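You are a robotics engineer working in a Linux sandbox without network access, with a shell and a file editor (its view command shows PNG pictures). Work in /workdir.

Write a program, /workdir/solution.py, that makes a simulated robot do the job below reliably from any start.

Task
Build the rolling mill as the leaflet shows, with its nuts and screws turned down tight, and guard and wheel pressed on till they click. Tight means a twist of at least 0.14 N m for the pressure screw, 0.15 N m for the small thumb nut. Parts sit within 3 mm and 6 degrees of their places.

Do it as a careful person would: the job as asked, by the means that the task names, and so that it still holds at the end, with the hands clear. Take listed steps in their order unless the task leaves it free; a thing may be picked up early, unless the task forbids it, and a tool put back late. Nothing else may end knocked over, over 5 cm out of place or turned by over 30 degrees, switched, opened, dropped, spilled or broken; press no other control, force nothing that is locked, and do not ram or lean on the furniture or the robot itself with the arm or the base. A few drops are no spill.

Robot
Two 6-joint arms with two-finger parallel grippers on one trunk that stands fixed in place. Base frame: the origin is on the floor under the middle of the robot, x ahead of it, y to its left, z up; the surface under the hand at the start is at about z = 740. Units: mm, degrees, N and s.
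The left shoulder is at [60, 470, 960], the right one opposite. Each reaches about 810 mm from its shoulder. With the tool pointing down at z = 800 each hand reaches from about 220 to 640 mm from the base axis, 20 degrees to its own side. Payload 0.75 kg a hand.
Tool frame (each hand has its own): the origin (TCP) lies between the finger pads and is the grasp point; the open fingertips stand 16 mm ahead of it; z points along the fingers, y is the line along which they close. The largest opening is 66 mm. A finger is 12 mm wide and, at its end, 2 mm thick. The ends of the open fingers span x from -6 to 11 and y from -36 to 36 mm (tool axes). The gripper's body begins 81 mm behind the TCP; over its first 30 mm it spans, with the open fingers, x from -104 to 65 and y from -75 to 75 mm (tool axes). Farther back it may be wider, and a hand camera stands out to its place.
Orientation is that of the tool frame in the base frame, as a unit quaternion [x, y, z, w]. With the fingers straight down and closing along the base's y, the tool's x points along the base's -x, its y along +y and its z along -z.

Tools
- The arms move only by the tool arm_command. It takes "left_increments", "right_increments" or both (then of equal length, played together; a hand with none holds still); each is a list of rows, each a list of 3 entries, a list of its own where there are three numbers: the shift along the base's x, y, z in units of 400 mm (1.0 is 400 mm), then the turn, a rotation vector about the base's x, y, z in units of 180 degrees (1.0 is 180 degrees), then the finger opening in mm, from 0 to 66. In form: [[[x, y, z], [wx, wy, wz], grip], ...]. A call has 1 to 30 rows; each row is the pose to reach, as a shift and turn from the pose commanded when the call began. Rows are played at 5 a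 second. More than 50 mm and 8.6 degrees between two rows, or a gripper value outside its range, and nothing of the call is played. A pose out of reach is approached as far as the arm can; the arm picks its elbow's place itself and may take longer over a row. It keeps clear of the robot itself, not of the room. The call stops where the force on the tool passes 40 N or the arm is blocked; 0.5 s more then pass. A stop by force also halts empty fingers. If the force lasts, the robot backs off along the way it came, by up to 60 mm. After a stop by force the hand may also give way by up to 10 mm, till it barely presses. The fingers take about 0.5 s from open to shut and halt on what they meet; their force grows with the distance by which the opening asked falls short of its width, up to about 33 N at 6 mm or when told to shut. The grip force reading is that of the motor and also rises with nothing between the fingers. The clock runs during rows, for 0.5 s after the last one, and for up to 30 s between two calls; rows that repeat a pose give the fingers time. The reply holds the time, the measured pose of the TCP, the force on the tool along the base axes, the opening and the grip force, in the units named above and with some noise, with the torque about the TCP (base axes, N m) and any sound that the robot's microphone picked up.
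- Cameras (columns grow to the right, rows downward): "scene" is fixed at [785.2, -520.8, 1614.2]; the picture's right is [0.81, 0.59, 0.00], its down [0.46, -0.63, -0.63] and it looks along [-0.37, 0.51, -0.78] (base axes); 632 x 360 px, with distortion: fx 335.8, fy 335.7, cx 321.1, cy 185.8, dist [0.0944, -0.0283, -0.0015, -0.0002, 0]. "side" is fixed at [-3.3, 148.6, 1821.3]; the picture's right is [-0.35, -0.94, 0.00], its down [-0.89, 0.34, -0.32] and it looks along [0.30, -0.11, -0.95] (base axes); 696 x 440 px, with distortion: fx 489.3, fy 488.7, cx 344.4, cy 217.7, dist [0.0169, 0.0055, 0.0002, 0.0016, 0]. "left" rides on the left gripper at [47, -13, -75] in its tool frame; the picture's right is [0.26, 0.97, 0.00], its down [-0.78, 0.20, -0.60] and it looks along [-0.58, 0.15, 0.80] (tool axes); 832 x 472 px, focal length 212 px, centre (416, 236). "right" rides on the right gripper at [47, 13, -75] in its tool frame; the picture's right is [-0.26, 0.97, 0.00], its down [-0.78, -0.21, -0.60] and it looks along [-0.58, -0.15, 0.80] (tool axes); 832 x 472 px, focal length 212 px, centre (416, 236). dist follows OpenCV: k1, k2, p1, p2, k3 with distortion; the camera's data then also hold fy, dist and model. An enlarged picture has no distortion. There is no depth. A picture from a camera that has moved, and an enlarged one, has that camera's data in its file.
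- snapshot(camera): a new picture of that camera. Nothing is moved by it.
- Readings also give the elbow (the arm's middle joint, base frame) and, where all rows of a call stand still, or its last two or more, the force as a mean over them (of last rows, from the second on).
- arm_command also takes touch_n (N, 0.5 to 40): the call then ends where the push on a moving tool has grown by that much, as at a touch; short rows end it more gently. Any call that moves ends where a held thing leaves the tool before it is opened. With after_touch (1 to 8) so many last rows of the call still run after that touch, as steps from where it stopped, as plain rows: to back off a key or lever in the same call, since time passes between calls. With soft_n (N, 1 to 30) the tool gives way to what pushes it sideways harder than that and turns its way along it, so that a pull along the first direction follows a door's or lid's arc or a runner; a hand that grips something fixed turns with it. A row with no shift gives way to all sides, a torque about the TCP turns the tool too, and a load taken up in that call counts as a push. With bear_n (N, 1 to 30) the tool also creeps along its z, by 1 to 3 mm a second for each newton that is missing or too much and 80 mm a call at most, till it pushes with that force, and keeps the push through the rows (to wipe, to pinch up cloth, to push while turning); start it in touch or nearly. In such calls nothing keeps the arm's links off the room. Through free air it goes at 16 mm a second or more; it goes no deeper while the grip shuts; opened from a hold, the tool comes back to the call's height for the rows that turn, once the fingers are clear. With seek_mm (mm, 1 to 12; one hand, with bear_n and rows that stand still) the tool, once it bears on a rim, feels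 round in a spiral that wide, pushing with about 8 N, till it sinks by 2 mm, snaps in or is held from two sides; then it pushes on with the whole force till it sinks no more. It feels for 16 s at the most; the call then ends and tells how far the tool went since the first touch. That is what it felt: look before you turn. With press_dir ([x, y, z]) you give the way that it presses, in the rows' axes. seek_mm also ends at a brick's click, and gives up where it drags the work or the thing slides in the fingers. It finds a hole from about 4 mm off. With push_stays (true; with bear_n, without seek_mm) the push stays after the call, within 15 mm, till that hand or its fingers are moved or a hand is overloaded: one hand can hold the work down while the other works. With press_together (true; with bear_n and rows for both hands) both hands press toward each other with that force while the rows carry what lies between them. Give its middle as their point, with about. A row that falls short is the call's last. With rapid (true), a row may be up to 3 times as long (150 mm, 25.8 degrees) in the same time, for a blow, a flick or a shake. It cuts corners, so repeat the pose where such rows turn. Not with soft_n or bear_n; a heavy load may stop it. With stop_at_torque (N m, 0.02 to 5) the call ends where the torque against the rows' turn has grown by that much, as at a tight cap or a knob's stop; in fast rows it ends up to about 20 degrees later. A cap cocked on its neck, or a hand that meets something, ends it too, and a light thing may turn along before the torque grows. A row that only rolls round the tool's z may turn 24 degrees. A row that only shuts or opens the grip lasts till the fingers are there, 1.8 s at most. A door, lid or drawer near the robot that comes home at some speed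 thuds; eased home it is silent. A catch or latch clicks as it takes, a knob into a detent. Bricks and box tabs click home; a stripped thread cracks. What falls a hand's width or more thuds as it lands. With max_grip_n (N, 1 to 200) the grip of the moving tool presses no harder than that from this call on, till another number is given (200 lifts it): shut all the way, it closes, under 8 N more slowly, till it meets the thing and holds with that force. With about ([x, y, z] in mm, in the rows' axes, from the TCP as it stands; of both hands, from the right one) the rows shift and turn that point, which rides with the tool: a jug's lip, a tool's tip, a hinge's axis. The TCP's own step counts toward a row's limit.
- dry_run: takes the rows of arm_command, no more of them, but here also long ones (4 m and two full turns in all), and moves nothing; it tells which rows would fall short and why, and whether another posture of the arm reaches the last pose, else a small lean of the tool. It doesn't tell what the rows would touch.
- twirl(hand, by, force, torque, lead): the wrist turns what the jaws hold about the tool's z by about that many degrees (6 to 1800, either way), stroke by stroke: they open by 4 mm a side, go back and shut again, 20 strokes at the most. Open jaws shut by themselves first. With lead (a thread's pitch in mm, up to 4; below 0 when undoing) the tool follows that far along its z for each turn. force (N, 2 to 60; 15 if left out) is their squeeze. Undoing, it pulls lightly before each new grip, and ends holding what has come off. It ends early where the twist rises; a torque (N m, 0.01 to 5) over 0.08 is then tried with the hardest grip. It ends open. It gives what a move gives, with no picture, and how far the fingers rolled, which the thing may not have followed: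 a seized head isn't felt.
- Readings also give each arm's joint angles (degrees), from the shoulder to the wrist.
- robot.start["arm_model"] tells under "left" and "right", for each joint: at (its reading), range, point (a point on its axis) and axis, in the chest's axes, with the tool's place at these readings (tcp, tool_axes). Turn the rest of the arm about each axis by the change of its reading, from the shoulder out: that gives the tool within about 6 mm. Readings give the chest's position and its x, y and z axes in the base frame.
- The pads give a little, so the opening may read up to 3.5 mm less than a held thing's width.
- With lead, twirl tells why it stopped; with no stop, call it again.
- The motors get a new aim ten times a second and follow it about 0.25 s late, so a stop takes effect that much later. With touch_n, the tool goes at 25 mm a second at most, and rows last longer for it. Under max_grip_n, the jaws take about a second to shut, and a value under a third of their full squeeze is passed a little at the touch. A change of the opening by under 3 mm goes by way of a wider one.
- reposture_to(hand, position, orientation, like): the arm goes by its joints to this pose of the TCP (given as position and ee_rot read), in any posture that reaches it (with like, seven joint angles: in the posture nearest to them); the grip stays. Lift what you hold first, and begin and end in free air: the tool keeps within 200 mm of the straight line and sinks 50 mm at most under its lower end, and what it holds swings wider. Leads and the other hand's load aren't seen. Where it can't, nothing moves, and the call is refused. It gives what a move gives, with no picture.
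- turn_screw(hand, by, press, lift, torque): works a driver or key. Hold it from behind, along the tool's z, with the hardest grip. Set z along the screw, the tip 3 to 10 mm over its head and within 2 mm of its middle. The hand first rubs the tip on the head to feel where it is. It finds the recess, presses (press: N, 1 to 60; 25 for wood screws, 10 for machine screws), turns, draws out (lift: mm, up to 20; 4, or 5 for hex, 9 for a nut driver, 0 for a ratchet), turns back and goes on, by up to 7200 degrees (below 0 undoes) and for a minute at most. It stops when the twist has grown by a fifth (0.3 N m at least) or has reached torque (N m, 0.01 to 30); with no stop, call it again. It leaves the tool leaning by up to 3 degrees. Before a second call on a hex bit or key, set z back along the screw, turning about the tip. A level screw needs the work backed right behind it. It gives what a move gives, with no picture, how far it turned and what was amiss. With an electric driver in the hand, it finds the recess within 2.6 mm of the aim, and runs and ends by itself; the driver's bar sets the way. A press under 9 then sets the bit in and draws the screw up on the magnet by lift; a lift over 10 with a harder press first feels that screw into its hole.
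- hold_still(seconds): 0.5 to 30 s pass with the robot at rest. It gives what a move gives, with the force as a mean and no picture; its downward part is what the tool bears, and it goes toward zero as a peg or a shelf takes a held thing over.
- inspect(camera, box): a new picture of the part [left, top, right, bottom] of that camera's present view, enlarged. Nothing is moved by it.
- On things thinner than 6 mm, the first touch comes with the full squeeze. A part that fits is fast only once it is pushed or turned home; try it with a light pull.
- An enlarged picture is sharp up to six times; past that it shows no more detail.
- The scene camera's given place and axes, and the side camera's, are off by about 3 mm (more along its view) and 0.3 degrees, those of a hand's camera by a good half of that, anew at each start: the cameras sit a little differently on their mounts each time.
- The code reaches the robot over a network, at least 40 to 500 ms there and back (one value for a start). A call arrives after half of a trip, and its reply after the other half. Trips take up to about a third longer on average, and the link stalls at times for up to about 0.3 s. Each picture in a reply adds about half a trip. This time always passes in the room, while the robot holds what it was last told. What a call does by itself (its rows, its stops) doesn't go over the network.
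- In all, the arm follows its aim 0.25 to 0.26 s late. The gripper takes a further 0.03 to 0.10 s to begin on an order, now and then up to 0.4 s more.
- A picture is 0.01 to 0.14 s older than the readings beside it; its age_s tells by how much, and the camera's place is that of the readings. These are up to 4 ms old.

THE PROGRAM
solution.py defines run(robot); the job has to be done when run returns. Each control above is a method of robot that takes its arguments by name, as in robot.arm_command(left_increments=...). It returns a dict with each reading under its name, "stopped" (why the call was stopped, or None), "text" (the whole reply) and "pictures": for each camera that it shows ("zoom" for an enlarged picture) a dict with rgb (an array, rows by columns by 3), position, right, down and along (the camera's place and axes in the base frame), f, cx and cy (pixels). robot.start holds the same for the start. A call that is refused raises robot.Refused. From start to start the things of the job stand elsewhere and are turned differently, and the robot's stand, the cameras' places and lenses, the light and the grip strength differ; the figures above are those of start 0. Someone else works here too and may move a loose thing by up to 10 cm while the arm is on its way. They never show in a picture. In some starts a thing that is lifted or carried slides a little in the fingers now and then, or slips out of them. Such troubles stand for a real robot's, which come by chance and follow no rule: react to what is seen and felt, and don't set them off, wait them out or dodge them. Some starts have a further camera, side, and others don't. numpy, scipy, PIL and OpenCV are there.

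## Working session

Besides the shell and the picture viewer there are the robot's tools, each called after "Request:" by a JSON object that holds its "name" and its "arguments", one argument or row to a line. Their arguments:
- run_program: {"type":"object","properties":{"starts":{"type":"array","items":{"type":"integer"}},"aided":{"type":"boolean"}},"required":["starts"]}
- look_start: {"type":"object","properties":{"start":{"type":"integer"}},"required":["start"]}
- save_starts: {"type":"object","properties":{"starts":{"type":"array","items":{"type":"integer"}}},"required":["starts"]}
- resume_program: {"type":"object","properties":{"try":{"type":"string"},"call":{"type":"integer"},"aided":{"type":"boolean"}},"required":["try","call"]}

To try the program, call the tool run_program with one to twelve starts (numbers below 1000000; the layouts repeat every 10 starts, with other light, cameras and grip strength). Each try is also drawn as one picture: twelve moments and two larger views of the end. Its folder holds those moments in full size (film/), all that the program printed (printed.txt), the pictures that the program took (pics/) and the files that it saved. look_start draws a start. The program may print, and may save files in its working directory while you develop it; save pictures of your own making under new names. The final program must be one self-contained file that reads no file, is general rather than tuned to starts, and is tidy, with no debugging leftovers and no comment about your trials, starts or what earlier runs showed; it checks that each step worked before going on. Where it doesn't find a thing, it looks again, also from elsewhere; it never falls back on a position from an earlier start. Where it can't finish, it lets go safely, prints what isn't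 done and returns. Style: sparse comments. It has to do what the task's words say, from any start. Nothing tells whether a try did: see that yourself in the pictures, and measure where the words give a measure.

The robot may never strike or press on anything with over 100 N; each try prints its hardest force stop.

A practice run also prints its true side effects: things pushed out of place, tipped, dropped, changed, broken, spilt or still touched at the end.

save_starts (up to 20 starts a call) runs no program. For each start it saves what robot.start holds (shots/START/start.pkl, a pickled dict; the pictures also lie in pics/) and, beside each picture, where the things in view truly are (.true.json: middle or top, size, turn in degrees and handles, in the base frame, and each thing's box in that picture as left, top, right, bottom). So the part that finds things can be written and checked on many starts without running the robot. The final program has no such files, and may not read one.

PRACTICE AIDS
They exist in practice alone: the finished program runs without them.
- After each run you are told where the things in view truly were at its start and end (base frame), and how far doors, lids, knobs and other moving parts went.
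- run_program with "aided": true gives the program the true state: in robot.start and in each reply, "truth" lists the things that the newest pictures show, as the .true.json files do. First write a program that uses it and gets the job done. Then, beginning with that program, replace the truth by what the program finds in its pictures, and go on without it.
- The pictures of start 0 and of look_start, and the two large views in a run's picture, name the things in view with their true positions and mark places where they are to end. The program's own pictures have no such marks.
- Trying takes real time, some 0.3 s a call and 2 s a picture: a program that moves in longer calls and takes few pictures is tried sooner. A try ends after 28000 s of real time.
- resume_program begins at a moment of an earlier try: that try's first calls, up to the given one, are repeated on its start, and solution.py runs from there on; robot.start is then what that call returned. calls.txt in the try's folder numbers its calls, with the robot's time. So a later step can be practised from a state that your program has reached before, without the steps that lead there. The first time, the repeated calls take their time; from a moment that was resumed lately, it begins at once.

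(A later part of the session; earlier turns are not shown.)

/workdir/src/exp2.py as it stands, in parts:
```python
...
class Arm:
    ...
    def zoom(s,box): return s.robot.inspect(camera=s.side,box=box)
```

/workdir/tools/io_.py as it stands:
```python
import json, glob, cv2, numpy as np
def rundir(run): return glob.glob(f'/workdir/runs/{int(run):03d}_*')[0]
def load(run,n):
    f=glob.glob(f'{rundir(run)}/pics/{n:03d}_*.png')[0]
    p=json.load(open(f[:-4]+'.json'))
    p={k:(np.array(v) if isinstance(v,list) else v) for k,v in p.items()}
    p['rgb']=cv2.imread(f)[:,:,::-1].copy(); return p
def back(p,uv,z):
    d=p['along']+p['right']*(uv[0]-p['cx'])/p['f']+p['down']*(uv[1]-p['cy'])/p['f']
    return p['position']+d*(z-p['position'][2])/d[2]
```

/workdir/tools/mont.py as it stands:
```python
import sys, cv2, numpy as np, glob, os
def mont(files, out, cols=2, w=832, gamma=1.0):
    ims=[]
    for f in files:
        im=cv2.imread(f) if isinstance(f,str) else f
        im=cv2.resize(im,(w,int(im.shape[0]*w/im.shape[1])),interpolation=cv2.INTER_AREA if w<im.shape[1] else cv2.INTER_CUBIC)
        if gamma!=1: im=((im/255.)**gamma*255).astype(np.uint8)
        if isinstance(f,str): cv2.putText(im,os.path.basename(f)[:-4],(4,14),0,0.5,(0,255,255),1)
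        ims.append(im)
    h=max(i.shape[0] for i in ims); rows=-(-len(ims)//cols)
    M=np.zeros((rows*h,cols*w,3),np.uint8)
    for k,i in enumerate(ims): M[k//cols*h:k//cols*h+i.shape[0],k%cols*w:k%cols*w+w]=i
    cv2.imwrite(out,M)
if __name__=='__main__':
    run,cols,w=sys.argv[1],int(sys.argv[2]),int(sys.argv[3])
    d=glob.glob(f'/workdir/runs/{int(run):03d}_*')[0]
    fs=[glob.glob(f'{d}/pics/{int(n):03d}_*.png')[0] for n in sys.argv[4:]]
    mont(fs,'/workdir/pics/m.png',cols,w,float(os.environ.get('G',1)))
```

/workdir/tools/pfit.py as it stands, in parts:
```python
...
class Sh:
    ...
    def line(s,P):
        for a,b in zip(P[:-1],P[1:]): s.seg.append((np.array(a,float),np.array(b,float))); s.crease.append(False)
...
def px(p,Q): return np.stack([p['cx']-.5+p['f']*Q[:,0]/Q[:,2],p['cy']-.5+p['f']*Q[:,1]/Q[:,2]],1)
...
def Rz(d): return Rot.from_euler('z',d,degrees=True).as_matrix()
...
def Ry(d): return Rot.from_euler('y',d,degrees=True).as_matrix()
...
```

```bash
cd /workdir && cat src/exp2.py src/explore_base.py tools/fit_a.py && G=0.8 python3 tools/mont.py 7 2 832 5 9 13 16 14 17
```

```text
import numpy as np, pickle
from scipy.spatial.transform import Rotation as Rot
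np.set_printoptions(linewidth=200,suppress=True,precision=2)
DOWN = np.diag([-1.0, 1.0, -1.0])
def Rz(d): return Rot.from_euler('z', d, degrees=True).as_matrix()
def Ry(d): return Rot.from_euler('y', d, degrees=True).as_matrix()
def Rx(d): return Rot.from_euler('x', d, degrees=True).as_matrix()
OUT=open('log.txt','w')
def log(*a): print(*a,file=OUT,flush=True)
def fk(q, s):
    S=np.array([60,-470*s,960.]); A=Rz(s*q[0])
    w=S+A@(Ry(q[1])@np.array([60,0,300.])+Ry(q[1]+q[2])@np.array([0,0,300.]))
    R=A@Ry(q[1]+q[2])@Rz(s*q[3])@Ry(q[4])@Rz(s*q[5])
    return w+200*R[:,2],R
def ik(p,R,s):
    w=np.asarray(p)-200*R[:,2]-np.array([60,-470*s,960.])
    d=np.linalg.norm(w); a=np.hypot(60,300)
    th=np.degrees(np.arctan2(w[1],w[0])); lean=np.degrees(np.arctan2(np.hypot(w[0],w[1]),w[2]))
    up=lean-np.degrees(np.arccos((a*a+d*d-9e4)/(2*a*d))); fo=lean+np.degrees(np.arccos((9e4+d*d-a*a)/(600*d)))
    q2=up-11.31
    e=Rot.from_matrix((Rz(th)@Ry(fo)).T@R).as_euler('ZYZ',degrees=True)
    return np.array([s*th,q2,fo-q2,s*e[0],e[1],s*e[2]])
class Arm:
    def __init__(s, robot, side, off):
        s.robot, s.side, s.s, s.off = robot, side, 1 if side=='right' else -1, np.array(off)
        s.read(robot.start); s.qc=s.q.copy(); s.grip=66
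    def read(s,r):
        s.r=r; s.q=ik(np.array(r[s.side+'_position']),Rot.from_quat(r[s.side+'_ee_rot']).as_matrix(),s.s)
        s.p,s.R=fk(s.q+s.off,s.s); s.f=np.array(r[s.side+'_ft_force']); s.gap=r[s.side+'_finger_gap']
    def play(s,Q,**kw):
        p0,R0=fk(s.qc,s.s); rows=[]
        for q in Q:
            p,R=fk(q,s.s); rows.append([list((p-p0)/400),list(Rot.from_matrix(R@R0.T).as_rotvec()/np.pi),s.grip])
        r=s.robot.arm_command(**{s.side+'_increments':rows},**kw); s.read(r); s.qc=np.array(Q[-1])
        if r['stopped']: log('STOP',r['stopped']); s.qc=s.q.copy()
        return r
    def qof(s,p,R): return ik(p,R,s.s)-s.off
    def go(s,p,R=None,step=30,hold=0,tag='',**kw):
        p0,R0=fk(s.qc+s.off,s.s); R=R0 if R is None else R; d=np.array(p)-p0; w=Rot.from_matrix(R@R0.T).as_rotvec(degrees=True)
        n=int(max(1,np.ceil(np.linalg.norm(d)/step),np.ceil(np.linalg.norm(w)/8)))
        Q=[s.qof(p0+d*k/n,Rot.from_rotvec(w*k/n,degrees=True).as_matrix()@R0) for k in range(1,n+1)]; Q+=Q[-1:]*hold
        for i in range(0,len(Q),30): r=s.play(Q[i:i+30],**kw)
        s.show(tag,p,R); return r
    def by(s,d,**k): return s.go(fk(s.qc+s.off,s.s)[0]+d,**k)
    def show(s,tag,p,R): log(s.side[0],tag,'t',s.r['clock'],'at',s.p,'err',s.p-p,Rot.from_matrix(s.R@R.T).as_rotvec(degrees=True),'qe',s.q-s.qof(p,R),'F',s.f,s.r[s.side+'_torque'],'gap',s.gap)
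    def zoom(s,box): return s.robot.inspect(camera=s.side,box=box)
import numpy as np, pickle, time
from scipy.spatial.transform import Rotation as Rot
DOWN = np.diag([-1.0, 1.0, -1.0])
def Rz(d): return Rot.from_euler('z', d, degrees=True).as_matrix()
def Ry(d): return Rot.from_euler('y', d, degrees=True).as_matrix()
def Rx(d): return Rot.from_euler('x', d, degrees=True).as_matrix()
LOG=[]
class Arm:
    def __init__(s, robot, side):
        s.robot, s.side = robot, side
        s.read(robot.start); s.cp, s.cR = s.p.copy(), s.R.copy(); s.grip = 66
    def read(s, r):
        s.r = r
        s.p = np.array(r[s.side+'_position']); s.R = Rot.from_quat(r[s.side+'_ee_rot']).as_matrix()
        s.f = np.array(r[s.side+'_ft_force']); s.q = np.array(r[s.side+'_joint angles']); s.gap=r[s.side+'_finger_gap']
    def go(s, p, R=None, grip=None, step=30, turn=8, hold=0, **kw):
        p = np.array(p, float); R = s.cR if R is None else R
        if grip is not None: s.grip = grip
        d = p - s.cp; w = Rot.from_matrix(R @ s.cR.T).as_rotvec(degrees=True)
        n = int(max(1, np.ceil(np.linalg.norm(d)/step), np.ceil(np.linalg.norm(w)/turn)))
        if n+hold > 30:
            s.go(s.cp+d/2, Rot.from_rotvec(w/2,degrees=True).as_matrix()@s.cR, step=step, turn=turn)
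            return s.go(p,R,step=step,turn=turn,hold=hold,**kw)
        rows = [[list(d*min(k,n)/n/400), list(w*min(k,n)/n/180), s.grip] for k in range(1, n+1+hold)]
        r = s.robot.arm_command(**{s.side+'_increments': rows}, **kw)
        s.read(r); s.cp, s.cR = p, R
        e = Rot.from_matrix(s.R@R.T).as_rotvec(degrees=True)
        print(s.side,'t',r['clock'],'cmd',p.round(1),'err',(s.p-p).round(1),e.round(1),'f',s.f,'q',s.q,'stop',r['stopped'],list(r.get('pictures',{})))
        return r
    def snap(s, tag=''):
        r = s.robot.snapshot(camera=s.side); pic=r['pictures'][s.side]
        LOG.append(dict(tag=tag,side=s.side,p=s.p,R=s.R,q=s.q,pic={k:v for k,v in pic.items() if k!='rgb'}))
        return pic
    def zoom(s, box, tag=''):
        r = s.robot.inspect(camera=s.side, box=[int(b) for b in box]); pic=r['pictures']['zoom']
        LOG.append(dict(tag=tag,side=s.side,p=s.p,R=s.R,q=s.q,box=box,pic={k:v for k,v in pic.items() if k!='rgb'}))
        return pic
def proj(pic, P):
    d = np.asarray(P,float)-pic['position']
    z = d@pic['along']
    return np.stack([pic['cx']+pic['f']*(d@pic['right'])/z, pic['cy']+pic['f']*(d@pic['down'])/z],-1)
def fk(q, s):
    S=np.array([60,-470*s,960.]); A=Rz(s*q[0])
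    w=S+A@(Ry(q[1])@np.array([60,0,300.])+Ry(q[1]+q[3])@np.array([0,0,300.]))
    R=A@Ry(q[1]+q[3])@Rz(s*q[4])@Ry(q[5])@Rz(s*q[6])
    return w+200*R[:,2],R
def ik(p,R,s,far=588):
    w=np.asarray(p)-200*R[:,2]-np.array([60,-470*s,960.])
    d=np.linalg.norm(w); a=np.hypot(60,300)
    if d>far or d<200: return None
    th=np.degrees(np.arctan2(w[1],w[0])); lean=np.degrees(np.arctan2(np.hypot(w[0],w[1]),w[2]))
    up=lean-np.degrees(np.arccos((a*a+d*d-9e4)/(2*a*d))); fo=lean+np.degrees(np.arccos((9e4+d*d-a*a)/(600*d)))
    q2=up-11.31
    M=(Rz(th)@Ry(fo)).T@R
    e=Rot.from_matrix(M).as_euler('ZYZ',degrees=True)
    q=np.array([s*th,q2,0,fo-q2,s*e[0],e[1],s*e[2]])
    if q2>68 or abs(q[4])>100 or q[5]>122 or q[5]<12 or abs(q[6])>170: return None
    return q
def cam_pose(side,target,dist,az,tilt,roll=0):
    R=Rz(az)@Ry(-tilt)@DOWN@Rz(roll)
    c=np.array([47,13 if side=='right' else -13,-75.])
    d=R@np.array([-0.09,0,1.]); d/=np.linalg.norm(d)
    return np.asarray(target)-dist*d-R@c,R
def shoot(A,target,dist,az,tilt,rad,tag,roll=0,safe=None):
    s=1 if A.side=='right' else -1
    p,R=cam_pose(A.side,target,dist,az,tilt,roll)
    if ik(p,R,s) is None:
        print('unreach',tag,az,tilt); return
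    if safe:
        A.go([A.cp[0],A.cp[1],max(safe,A.cp[2])]) if A.cp[2]<safe else None
        A.go([p[0],p[1],max(safe,p[2])],R)
    A.go(p,R,hold=1)
    pic=A.snap(tag)
    u,v=proj(pic,target); h=rad*212/((np.asarray(target)-pic['position'])@pic['along'])*1.25
    h=max(h,40); top=max(0,v-h)
    A.zoom([max(0,u-h*1.763),top,min(832,u+h*1.763),top+2*h],tag)
from pfit import *; from mont import mont; import sys
def bearing(w,l,h,iw,il,r,d,two=False):
    s=Sh(); g=np.sqrt(max(r*r-(r-d)**2,1)); z0=d if two else 0
    for a in(1,-1):
        s.box(-w,w,a*g,a*il,0,h)
        for b in(1,-1): s.box(b*iw,b*w,a*il,a*l,0,h)
        A=np.degrees(np.arccos((r-d)/r))
        s.ring((a*w,0,h+r-d),0,r,n=10,a0=270-A,a1=270+A)
        if two: s.ring((a*w,0,d-r),0,r,n=10,a0=90-A,a1=90+A)
        else: s.line([(a*w,-g,0),(a*w,g,0)])
    s.box(-w,w,-g,g,z0,h-d,edges=False)
    for a in (1,-1): s.box(-w,w,a*g*.75,a*g,d*.4 if two else 0,h-d*.4,edges=False)
    return s
def roller(b,br,jr,g0,g1,gr,e,e2,er,long=True):
    s=Sh(); o=(0,0,0); s.rod(o,0,-b,b,br); s.rod(o,0,-g0,-b,jr); s.rod(o,0,b,e,jr); s.rod(o,0,-g1,-g0,gr)
    if long: s.rod(o,0,e,e2,er)
    return s
def yoke(w,l,h,hy,hr,br,bh,tr,cr):
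    s=Sh(); s.box(-w,w,-l,l,0,h); s.rod((0,0,0),2,h,bh,br); s.ring((0,0,bh),2,tr); s.ring((0,0,bh),2,cr)
    for a in(1,-1): s.ring((0,a*hy,h),2,hr,n=16)
    return s
def table(w,l,top,z0,z1,iw,px_,py,po):
    s=Sh(); s.box(-w,w,-l,l,z0,z1); s.box(-px_,px_,po-py,po+py,0,z0)
    for a in(1,-1): s.box(a*iw,a*w,-l,l,z1,top)
    return s
def screw(r,k0,top,sr,cr):
    s=Sh(); o=(0,0,0); s.rod(o,2,k0,top,r); s.rod(o,2,0,k0,sr,(1,0)); s.ring((0,0,top),2,cr); return s
def nut(r,r2,k0,top,cr,hr):
    s=Sh(); o=(0,0,0); s.rod(o,2,k0,top-1,r,(1,0)); s.rod(o,2,top-1,top,r2,(0,1)); s.rod(o,2,0,k0,cr); s.ring((0,0,top),2,hr); return s
def run(make,par,fixed,ns,R,T,name,rng=90,run_=5):
    V=[load(run_,n) for n in ns]
    poses=[shift_search(make(**par),p,relpose(p,R,T),rng,1,(-4,-2,0,2,4)) for p in V]
    print(name,end=' '); fit(make,par,[],V,poses,[(24,6,0),(16,4,0),(10,3,0)],.7)
    par=fit(make,par,[k for k in par if k not in fixed],V,poses,[(16,4,1),(12,3,1),(8,2,1),(6,1.2,1),(4,.8,1),(4,.7,1)],.5)
    for n,p,po in zip(ns,V,poses): print('  ',n,*camerr(p,po,R,T),end='')
    print()
    return [draw(make(**par),p,po,.8) for p,po in zip(V,poses)]
if __name__=='__main__':
    ims=[]
    ims+=run(bearing,dict(w=12.5,l=21,h=16,iw=9,il=15.3,r=7.3,d=6),['l'],[35,41,47],Rz(89),[308,93,740],'half')
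    ims+=run(lambda **k:bearing(two=True,**k),dict(w=12.5,l=21,h=33,iw=9,il=15.3,r=7.3,d=6),['l'],[53,59,65],Rz(-56),[334,489,740],'double')
    ims+=run(roller,dict(b=30,br=16,jr=7,g0=62,g1=74,gr=18,e=70,e2=87,er=5.5),['br'],[89,95,101],Rz(-90),[509,316,773],'long')
    ims+=run(lambda **k:roller(long=False,**k),dict(b=30,br=16,jr=7,g0=62,g1=74,gr=18,e=60,e2=87,er=5.5),['br','e2','er'],[89,95,101],Rz(-90),[572,317,773],'short')
    ims+=run(yoke,dict(w=10,l=46,h=14,hy=34,hr=3.7,br=8.5,bh=18,tr=4.2,cr=5.2),['l'],[119,124,131],Rz(-90),[440,-267,757],'yoke')
    ims+=run(table,dict(w=22,l=40,top=66,z0=56,z1=61,iw=19,px_=7,py=7,po=0),['l','top'],[136,142,148],Rz(33),[438,-407,740],'table')
    ims+=run(screw,dict(r=15,k0=46,top=61,sr=4,cr=6),['r','top'],[153,159,164],Rz(0),[313,-259,740],'screw')
    ims+=run(nut,dict(r=11,r2=10.5,k0=5,top=15,cr=7,hr=3.2),['r2','top'],[170,176,181],Rz(0),[382,-188,749],'nut')
    mont(ims,'../pics/m.png',6,320)
```

View /workdir/pics/m.png

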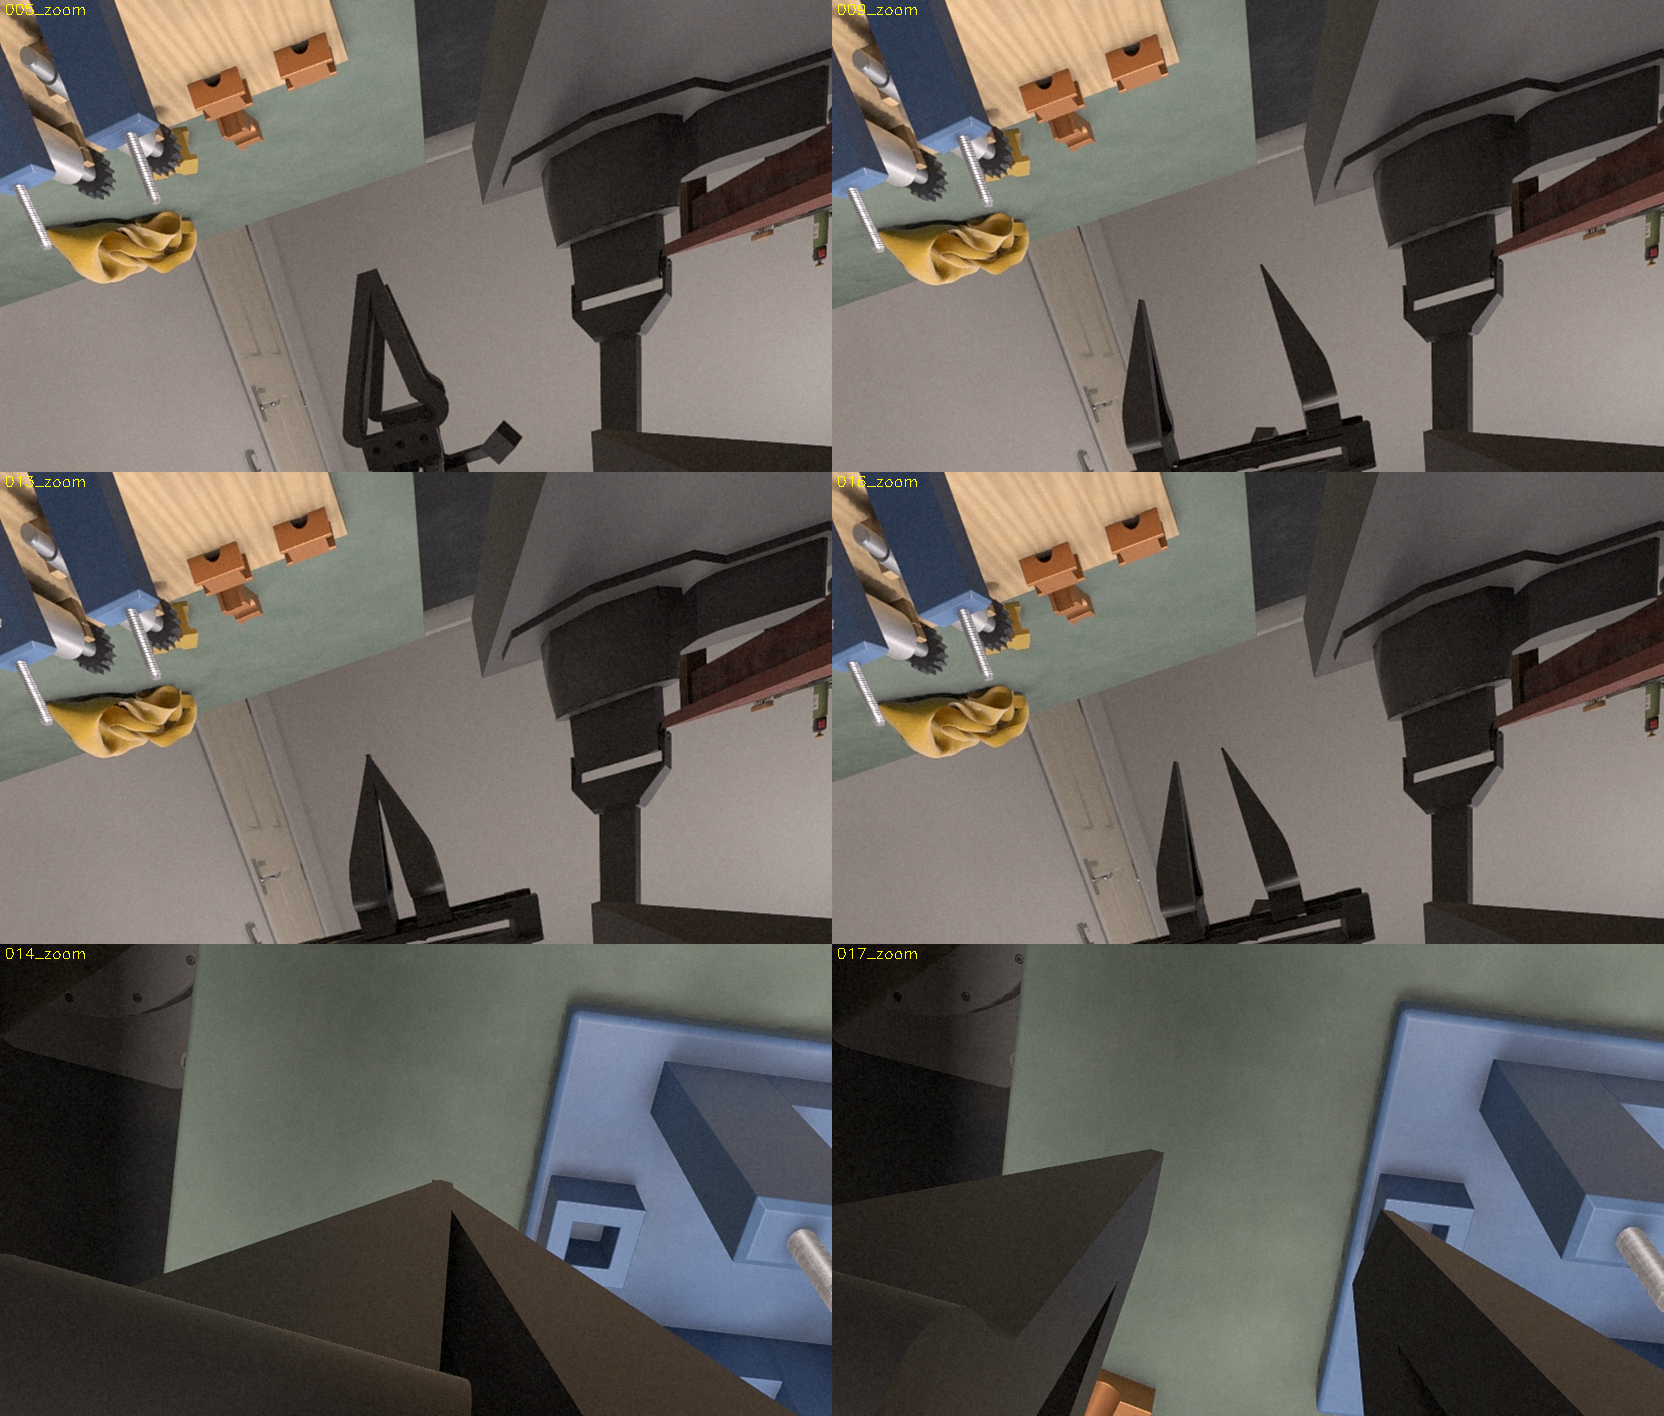

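```bash
cd /workdir && sed -n '/^def run/,$p' solution.py | head -30; head -14 runs/007_start5/log.txt | cut -c1-170; head -22 runs/007_start5/calls.txt | cut -c1-150
```

```text
def run(robot):
    L=Arm(robot,'left',[-1,.07,-.01,2.52,.22,-1.9]); R=Arm(robot,'right',[0,.25,-.09,-.41,-.09,-2.48])
    L.go([300,110,950],DOWN)
    for yaw in (0,-90):
        L.go([300,110,950],Rz(yaw)@DOWN)
        R.go([280,-130,1000],Rz(90)@Ry(-78)@DOWN,hold=3); R.zoom([250,0,582,188]); robot.snapshot(camera='right')
    L.grip=0; L.by([0,0,0],hold=4); R.zoom([250,0,582,188]); L.zoom([316,130,516,243])
    L.grip=25; L.by([0,0,0],hold=4); R.zoom([250,0,582,188]); L.zoom([316,130,516,243])
    L.grip=66; L.by([0,0,0],hold=4); L.zoom([316,130,516,243])
    R.go([300,-380,1050],DOWN)
    pre=np.array([1,2.5,1.5,1,-1,1.])
    for p,Rm in (([420,90,900],DOWN),([380,300,800],Rz(30)@DOWN),([450,30,900],Rz(-45)@Ry(-25)@DOWN)):
        L.go(np.array(p)+[0,0,40],Rm,tag='far'); qt=L.qof(p,Rm); c=qt+[.2,.4,0,.2,-.1,.3]
        for i in range(4):
            L.play([c-pre*a for a in (1,1,1,.6,.3,.1,0,0,0)]); L.show('re',p,Rm)
            if i==3: break
            c=c+qt-L.q
        for i in range(2): L.play([c]*3); L.show('wait',p,Rm)
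        for i in range(3): L.by([0,0,-4],step=4,tag='down')
        L.by([0,0,60])
        L.go(p,Rm,hold=2,tag='plain')
        for i in range(5): L.play([L.qc+qt-L.q]*2); L.show('int',p,Rm)
        L.by([0,0,140 if p[2]<850 else 50])
    Rf=Rz(98); T=np.array([427,41,740])+Rf@[12,0,0]; g=T+Rf@[45.5,31,85]; Rm=Rz(8)@DOWN
    L.grip=40; L.go(g+[0,0,90],Rm,hold=2); L.go(g,Rm,step=15,hold=2); L.play([L.qc+L.qof(g,Rm)-L.q]*2); L.show('g',g,Rm)
    L.grip=0; L.by([0,0,0],hold=4,tag='shut'); log(L.r['text'])
    for i in range(8): L.by([0,0,6],hold=2,tag='lift')
    log(robot.hold_still(seconds=1)['text']); robot.snapshot(camera='left'); robot.inspect(camera='scene',box=[280,100,420,180])
    L.by([0,0,-48],step=8,hold=2,tag='lower')
    for i in range(8): L.by([-5,0,0],hold=2,tag='drag')
l  t 1.8 at [298.49 115.36 951.75] err [-1.51  5.36  1.75] [ 0.19  0.14 -0.22] qe [-0.24 -0.92  1.02  0.01  0.13 -0.46] F [-7.2 10.8 -1.3] [0.27, 0.28, -0.01] gap 66.0
l  t 2.7 at [298.19 114.77 951.84] err [-1.81  4.77  1.84] [ 0.19  0.03 -0.34] qe [-0.11 -0.9   0.98 -0.09  0.1  -0.43] F [-6.4  9.7 -0.4] [0.27, 0.26, -0.02] gap 66.0
r  t 6.9 at [ 280.44 -129.7  1006.92] err [0.44 0.3  6.92] [0.26 0.09 0.92] qe [-0.41 -0.5  -1.03 -1.8   0.67  2.  ] F [-1.4  1.8  4.6] [-0.37, -0.1, -0.2] gap 66.0
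l  t 10.3 at [297.97 111.58 951.71] err [-2.03  1.58  1.71] [-0.22  1.14  0.08] qe [-0.39 -0.24  0.03  1.1   0.67 -0.59] F [-8.4 10.6 -3. ] [-0.29, -0.21, 0.0] gap 66.0
r  t 11.8 at [ 280.24 -130.   1006.62] err [0.24 0.   6.62] [0.26 0.22 1.03] qe [-0.49 -0.44 -1.02 -1.93  0.83  2.1 ] F [-1.3 -0.5  4.2] [-0.32, -0.05, -0.17] gap 66.0
l  t 14.2 at [298.18 111.17 951.73] err [-1.82  1.16  1.73] [-0.23  1.3  -0.09] qe [-0.44 -0.11 -0.17  1.24  0.82 -0.85] F [-0.3  1.7  2.4] [0.35, 0.16, 0.03] gap 0.0
l  t 16.5 at [298.78 110.98 951.51] err [-1.22  0.98  1.51] [-0.14  1.22 -0.09] qe [-0.44  0.01 -0.31  1.13  0.86 -0.82] F [-1.   1.6  2. ] [0.24, 0.27, 0.0] gap 25.0
l  t 18.7 at [298.67 111.07 952.12] err [-1.33  1.07  2.11] [-0.07  1.31 -0.1 ] qe [-0.45  0.03 -0.45  1.15  1.1  -0.84] F [-7.4 10.3 -3.4] [-0.24, -0.25, 0.02] gap 65.5
r  t 22.6 at [ 298.48 -378.18 1055.04] err [-1.52  1.82  5.04] [ 1.19 -0.34  0.43] qe [-0.28 -0.67 -0.39  1.    0.33 -0.74] F [-8.7 -1.3 -7.4] [0.19, -0.26, -0.01] gap 66
l far t 25.6 at [417.49  90.96 939.84] err [-2.51  0.96 -0.16] [-0.22 -0.02 -0.64] qe [ 0.08 -0.75  1.34  0.13 -0.76 -0.57] F [-13.3  15.   -4.3] [-0.34, -0.16, -0.07] ga
l re t 28.2 at [418.98  89.85 899.61] err [-1.02 -0.15 -0.39] [-0.16 -0.27  0.22] qe [ 0.13 -0.36  0.72 -0.09 -0.66  0.36] F [0.2 0.2 5.1] [0.27, 0.17, -0.03] gap 65.5
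l re t 30.6 at [419.09  89.61 900.08] err [-0.91 -0.39  0.08] [-0.19  0.29 -0.15] qe [-0.03 -0.03  0.04  0.35  0.05 -0.25] F [-1.3  1.9  4.4] [0.23, 0.1, 0.01] gap 65.5
l re t 33.1 at [420.07  90.66 898.49] err [ 0.07  0.66 -1.51] [ 0.17 -0.16 -0.25] qe [ 0.03 -0.02  0.32 -0.23 -0.29 -0.17] F [-3.3  3.6  1.5] [-0.24, -0.19, -0.06] gap 65
l re t 35.5 at [420.97  90.44 901.31] err [0.97 0.44 1.31] [ 0.05 -0.04  0.18] qe [-0.09  0.02 -0.3  -0.06  0.28  0.11] F [-3.3  3.6  2.9] [0.11, 0.03, -0.04] gap 65.5
1 1.8 s arm_command
2 2.7 s arm_command
3 6.9 s arm_command
4 7.0 s inspect
5 7.2 s snapshot
6 10.3 s arm_command
7 11.8 s arm_command
8 11.9 s inspect
9 12.1 s snapshot
10 14.2 s arm_command
11 14.3 s inspect
12 14.6 s inspect
13 16.5 s arm_command
14 16.6 s inspect
15 16.8 s inspect
16 18.7 s arm_command
17 18.8 s inspect
18 22.6 s arm_command
19 25.6 s arm_command
20 28.2 s arm_command
21 30.6 s arm_command
22 33.1 s arm_command
```

```bash
cd /workdir/tools && cat > rect_grip.py <<'E'
from pfit import *; from mont import mont
DOWN=np.diag([-1.,1,-1]); rv=lambda v:Rot.from_rotvec(v,degrees=True).as_matrix()
Mr=np.array([[-.2563,.9666,0],[-.7756,-.2054,-.5969],[-.5768,-.1534,.8023]]); tr=np.array([47,13.05,-75.55])
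def rect(n,pr,Rr,pl,Rl,plane,val):
    p=load(7,n); M=Mr@Rr.T; C=pr+Rr@tr
    a,z=np.meshgrid(np.arange(-120,120,.25),np.arange(-140,40,.25))
    P=np.stack([a,0*a+val,z],-1) if plane=='y' else np.stack([0*a+val,a,z],-1)
    Q=((P.reshape(-1,3)@Rl.T+pl)-C)@M.T; u=px(p,Q).reshape(*a.shape,2).astype('f4')
    im=cv2.remap(p['rgb'][:,:,::-1].copy(),u[...,0],u[...,1],cv2.INTER_CUBIC); im=((im/255.)**.55*255).astype('u1')
    for v in range(-120,121,20): cv2.line(im,((v+120)*4,0),((v+120)*4,720),(0,255,0),1); cv2.putText(im,str(v),((v+120)*4+2,12),0,.4,(0,255,255))
    for v in range(-140,41,20): cv2.line(im,(0,(v+140)*4),(960,(v+140)*4),(0,255,0),1); cv2.putText(im,str(v),(2,(v+140)*4-2),0,.4,(0,255,255))
    print((C-pl)@Rl)
    return im
B=Rz(90)@Ry(-78)@DOWN
ims=[rect(5,np.array([280.44,-129.7,1006.92]),rv([.26,.09,.92])@B,np.array([298.19,114.77,951.84]),rv([.19,.03,-.34])@DOWN,'y',-40),
rect(9,np.array([280.24,-130,1006.62]),rv([.26,.22,1.03])@B,np.array([297.97,111.58,951.71]),rv([-.22,1.14,.08])@Rz(-90)@DOWN,'x',-5)]
mont(ims,'../pics/m.png',2,960)
E
python3 rect_grip.py
```

```text
[  27.56902962 -328.2883478   -25.52800311]
[-325.38306596  -30.31162621  -22.46904187]
```

View /workdir/pics/m.png

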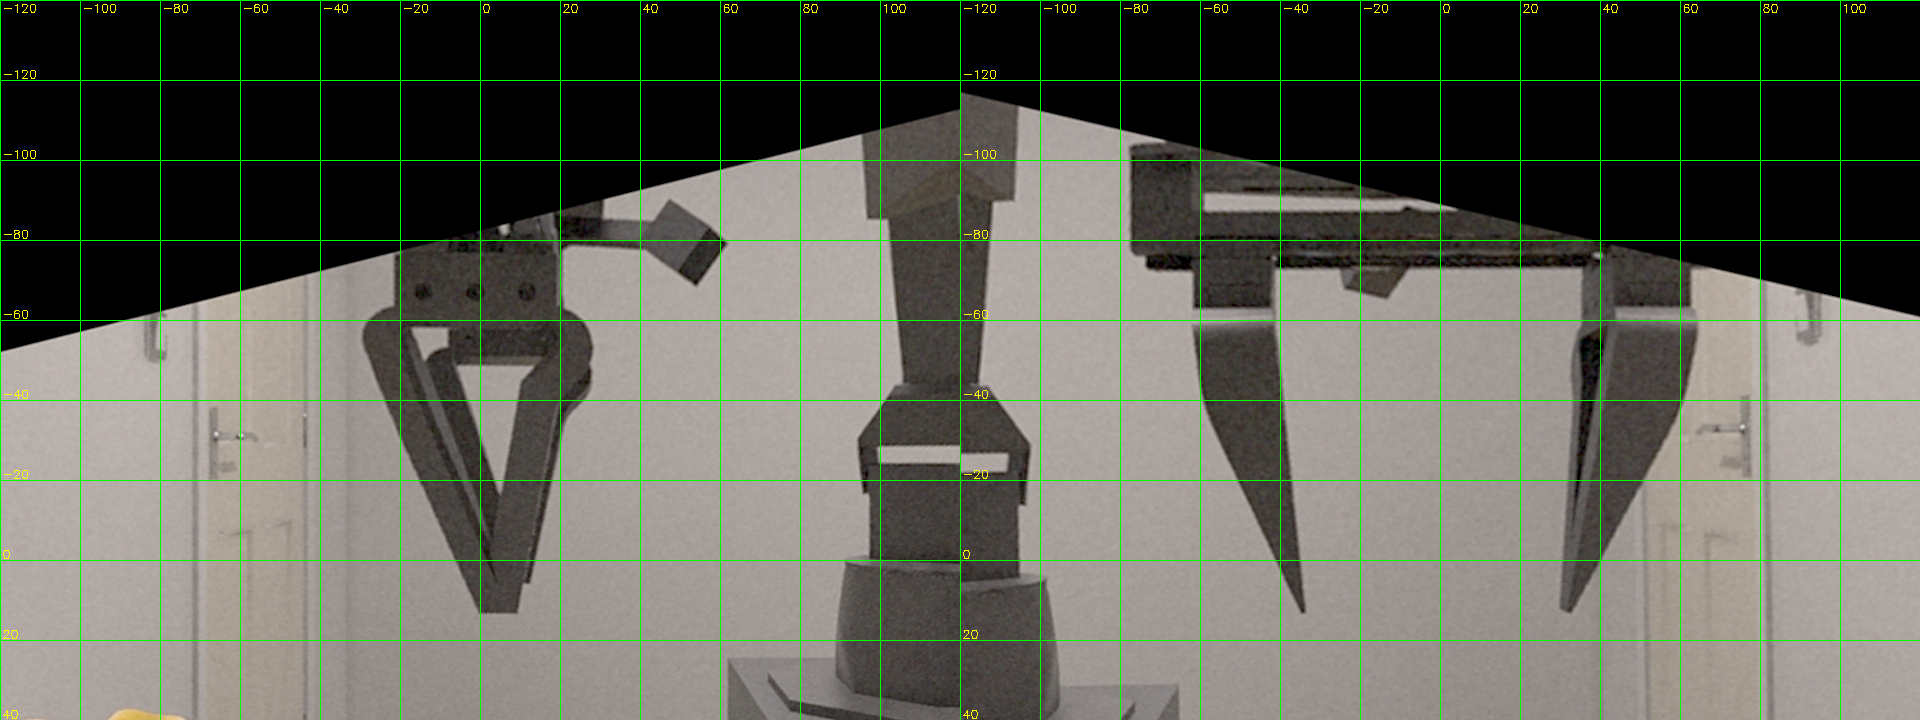

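```bash
cd /workdir
ls shots/0 shots/0/pics; cd tools; cat > topv.py <<'E'
import pickle,sys,cv2,numpy as np,json,glob
from mont import mont
def top(n,z=745,S=1.0):
    st=pickle.load(open(f'/workdir/shots/{n}/start.pkl','rb')); P=st['pictures']; cam='side' if 'side' in P else 'scene'; p=P[cam]
    y,x=np.meshgrid(np.arange(620,-620,-S),np.arange(780,180,-S)); W=np.stack([x,y,0*x+z],-1).reshape(-1,3)
    M=np.array([p['right'],p['down'],p['along']]); Q=(W-p['position'])@M.T
    K=np.array([[p['f'],0,p['cx']-.5],[0,p.get('fy',p['f']),p['cy']-.5],[0,0,1]])
    u=cv2.projectPoints(Q,np.zeros(3),np.zeros(3),K,np.array(p.get('dist',np.zeros(5)),float))[0].reshape(*x.shape,2).astype('f4')
    im=cv2.remap(p['rgb'][:,:,::-1].copy(),u[...,0],u[...,1],cv2.INTER_CUBIC)
    c=lambda X,Y:(int((620-Y)/S),int((780-X)/S))
    for s in(1,-1):
        for r,col in((510,(0,255,255)),(585,(255,255,0))): cv2.circle(im,c(60,470*s),int(r/S),col,1)
    for X in range(200,800,100): cv2.line(im,c(X,620),c(X,600),(255,255,255),2)
    cv2.putText(im,f'{n} {cam}',(30,40),0,1.2,(0,0,255),2)
    return im
if __name__=='__main__': mont([top(int(n)) for n in sys.argv[1:]],'../pics/m.png',2,900)
E
python3 topv.py 0 1 2 3 4 5 6 7 8 9
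```

```text
shots/0:
pics
start.pkl

shots/0/pics:
000_left.json
000_left.png
000_left.true.json
000_right.json
000_right.png
000_right.true.json
000_scene.json
000_scene.png
000_scene.true.json
000_side.json
000_side.png
000_side.true.json
```

View /workdir/pics/m.png

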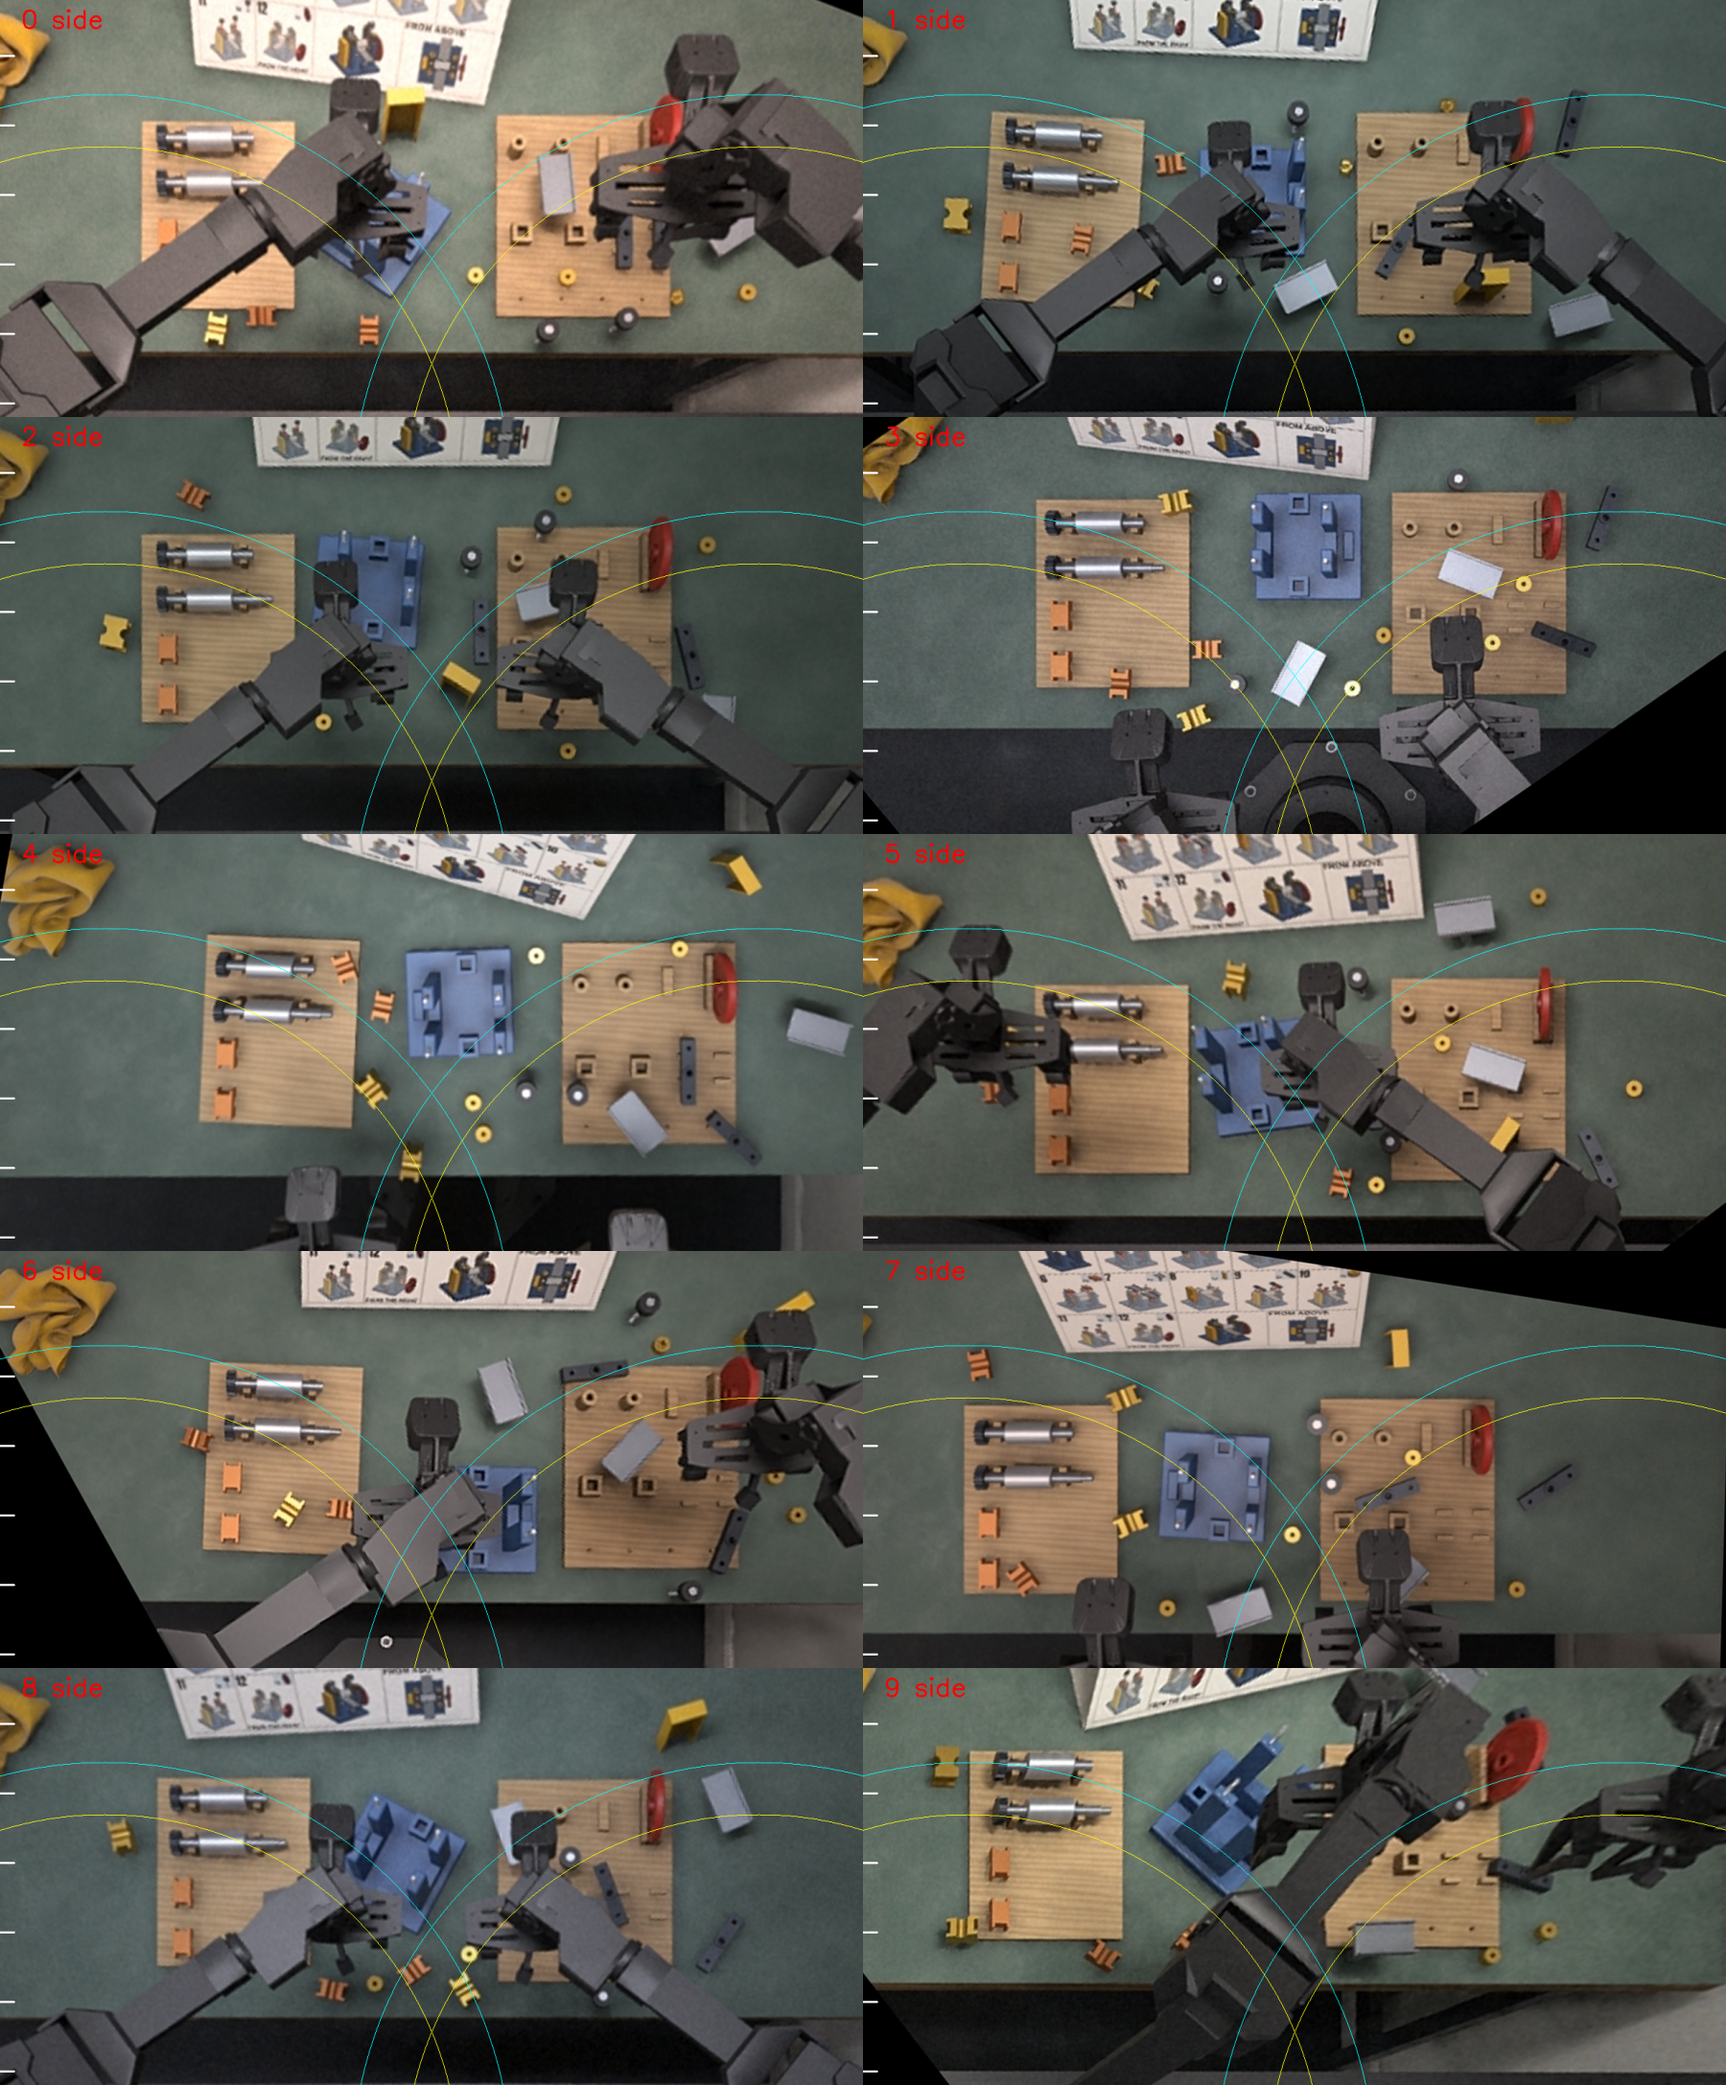

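```bash
cd /workdir && tail -42 runs/007_start5/log.txt | grep -E "^l (g|shut|lift|lower|drag)" | sed -E 's/ qe \[[^]]*\]//; s/ +/ /g' | cut -c1-140; G=0.8 python3 - <<'E'
import glob,json
print(sorted(f.split('/')[-1][:-4] for f in glob.glob('/workdir/runs/005_start0/pics/*zoom.png')))
E
```

```text
l lift t 112.2 at [387.96 93.34 824.33] err [-1.41 -0.83 -2.96] [-0.5 -0.55 -0.25] F [-3.6 1.6 -5. ] [-0.34, -0.46, -0.02] gap 16.0
l lift t 113.4 at [387.85 93.42 824.43] err [-1.53 -0.75 -8.85] [-0.4 -0.42 -0.26] F [ -3. 2.3 -13. ] [-0.4, -0.59, 0.03] gap 16.0
l lift t 114.7 at [386.25 95.55 824.83] err [ -3.12 1.38 -14.45] [ 0.35 0.13 -0.17] F [ -5.7 5.4 -18. ] [-0.64, -0.67, -0.02] gap 16.0
l lift t 115.9 at [384.88 97.29 825.15] err [ -4.49 3.12 -20.13] [ 0.87 0.64 -0.19] F [ -5.7 3.9 -21.2] [-0.69, -0.68, 0.0] gap 16.0
l lift t 117.1 at [383.09 99.22 825.85] err [ -6.29 5.05 -25.43] [ 1.62 1.18 -0.21] F [ -6.3 7.1 -23.9] [-0.83, -0.43, -0.04] gap 16.0
l lift t 118.4 at [382.76 99.98 827.07] err [ -6.62 5.81 -30.22] [ 1.82 1.44 -0.23] F [ -3.5 5.1 -26. ] [-0.76, -0.49, 0.0] gap 16.0
l lift t 119.6 at [382.1 100.34 829.16] err [ -7.27 6.17 -34.12] [ 2.25 1.72 -0.26] F [ -1.5 1.6 -27.2] [-0.74, -0.47, -0.03] gap 16.0
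l lift t 120.8 at [381.96 100. 832.07] err [ -7.41 5.83 -37.22] [ 2.56 1.99 -0.29] F [ -0.1 0.6 -29.2] [-0.72, -0.47, -0.06] gap 16.0
l lower t 125.1 at [382.96 102.95 826.31] err [-6.41 8.78 5.03] [ 1.65 0.83 -0.42] F [-6.5 9.2 21.2] [0.42, 0.56, -0.14] gap 16.0
l drag t 126.4 at [382.89 103.09 826.2 ] err [-1.48 8.92 4.91] [ 1.36 0.45 -0.29] F [-1.8 6.1 20. ] [0.31, 0.61, -0.15] gap 16.0
l drag t 127.6 at [382.63 103.17 826.15] err [3.25 9. 4.86] [ 0.99 -0.29 -0.25] F [ 4.6 3.4 16.6] [0.21, 0.61, -0.18] gap 16.0
l drag t 128.8 at [382.45 103.03 826.11] err [8.07 8.86 4.83] [ 0.81 -0.77 -0.23] F [ 9.2 -0.2 13.7] [0.12, 0.53, -0.21] gap 16.0
l drag t 130.1 at [382.09 103.1 826.08] err [12.72 8.93 4.79] [ 0.43 -1.39 -0.19] F [15. -3.6 10.3] [0.1, 0.51, -0.18] gap 16.0
l drag t 131.3 at [381.92 103.79 825.92] err [17.55 9.62 4.63] [ 0.18 -2.11 -0.05] F [22.1 -9.4 7.6] [0.24, 0.43, -0.21] gap 16.0
l drag t 132.8 at [381.54 103.75 825.88] err [22.17 9.58 4.6 ] [ 0.01 -2.59 0.09] F [ 28.1 -12.5 5.1] [0.44, 0.26, -0.24] gap 16.0
l drag t 134.0 at [381.09 103.6 825.87] err [26.72 9.43 4.59] [-0.4 -2.99 0.23] F [ 32.2 -14.4 2.9] [0.43, 0.25, -0.21] gap 16.0
l drag t 135.2 at [377.4 103.79 825.68] err [28.02 9.62 4.39] [-0.48 -2.99 1.17] F [ 33.6 -15.8 3.5] [0.45, 0.19, 0.03] gap 16.0
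['004_zoom', '008_zoom', '011_zoom', '015_zoom', '018_zoom', '022_zoom', '025_zoom', '029_zoom', '035_zoom', '041_zoom', '047_zoom', '053_zoom', '059_zoom', '065_zoom', '071_zoom', '077_zoom', '083_zoom', '089_zoom', '095_zoom', '101_zoom', '106_zoom', '109_zoom', '113_zoom', '119_zoom', '124_zoom', '131_zoom', '136_zoom', '142_zoom', '148_zoom', '153_zoom', '159_zoom', '164_zoom', '170_zoom', '176_zoom', '181_zoom', '187_zoom', '191_zoom', '196_zoom']
```

```bash
cd /workdir
G=0.8 python3 tools/mont.py 5 2 832 106 109 113 187 191 196
```

```text
(no output)
```

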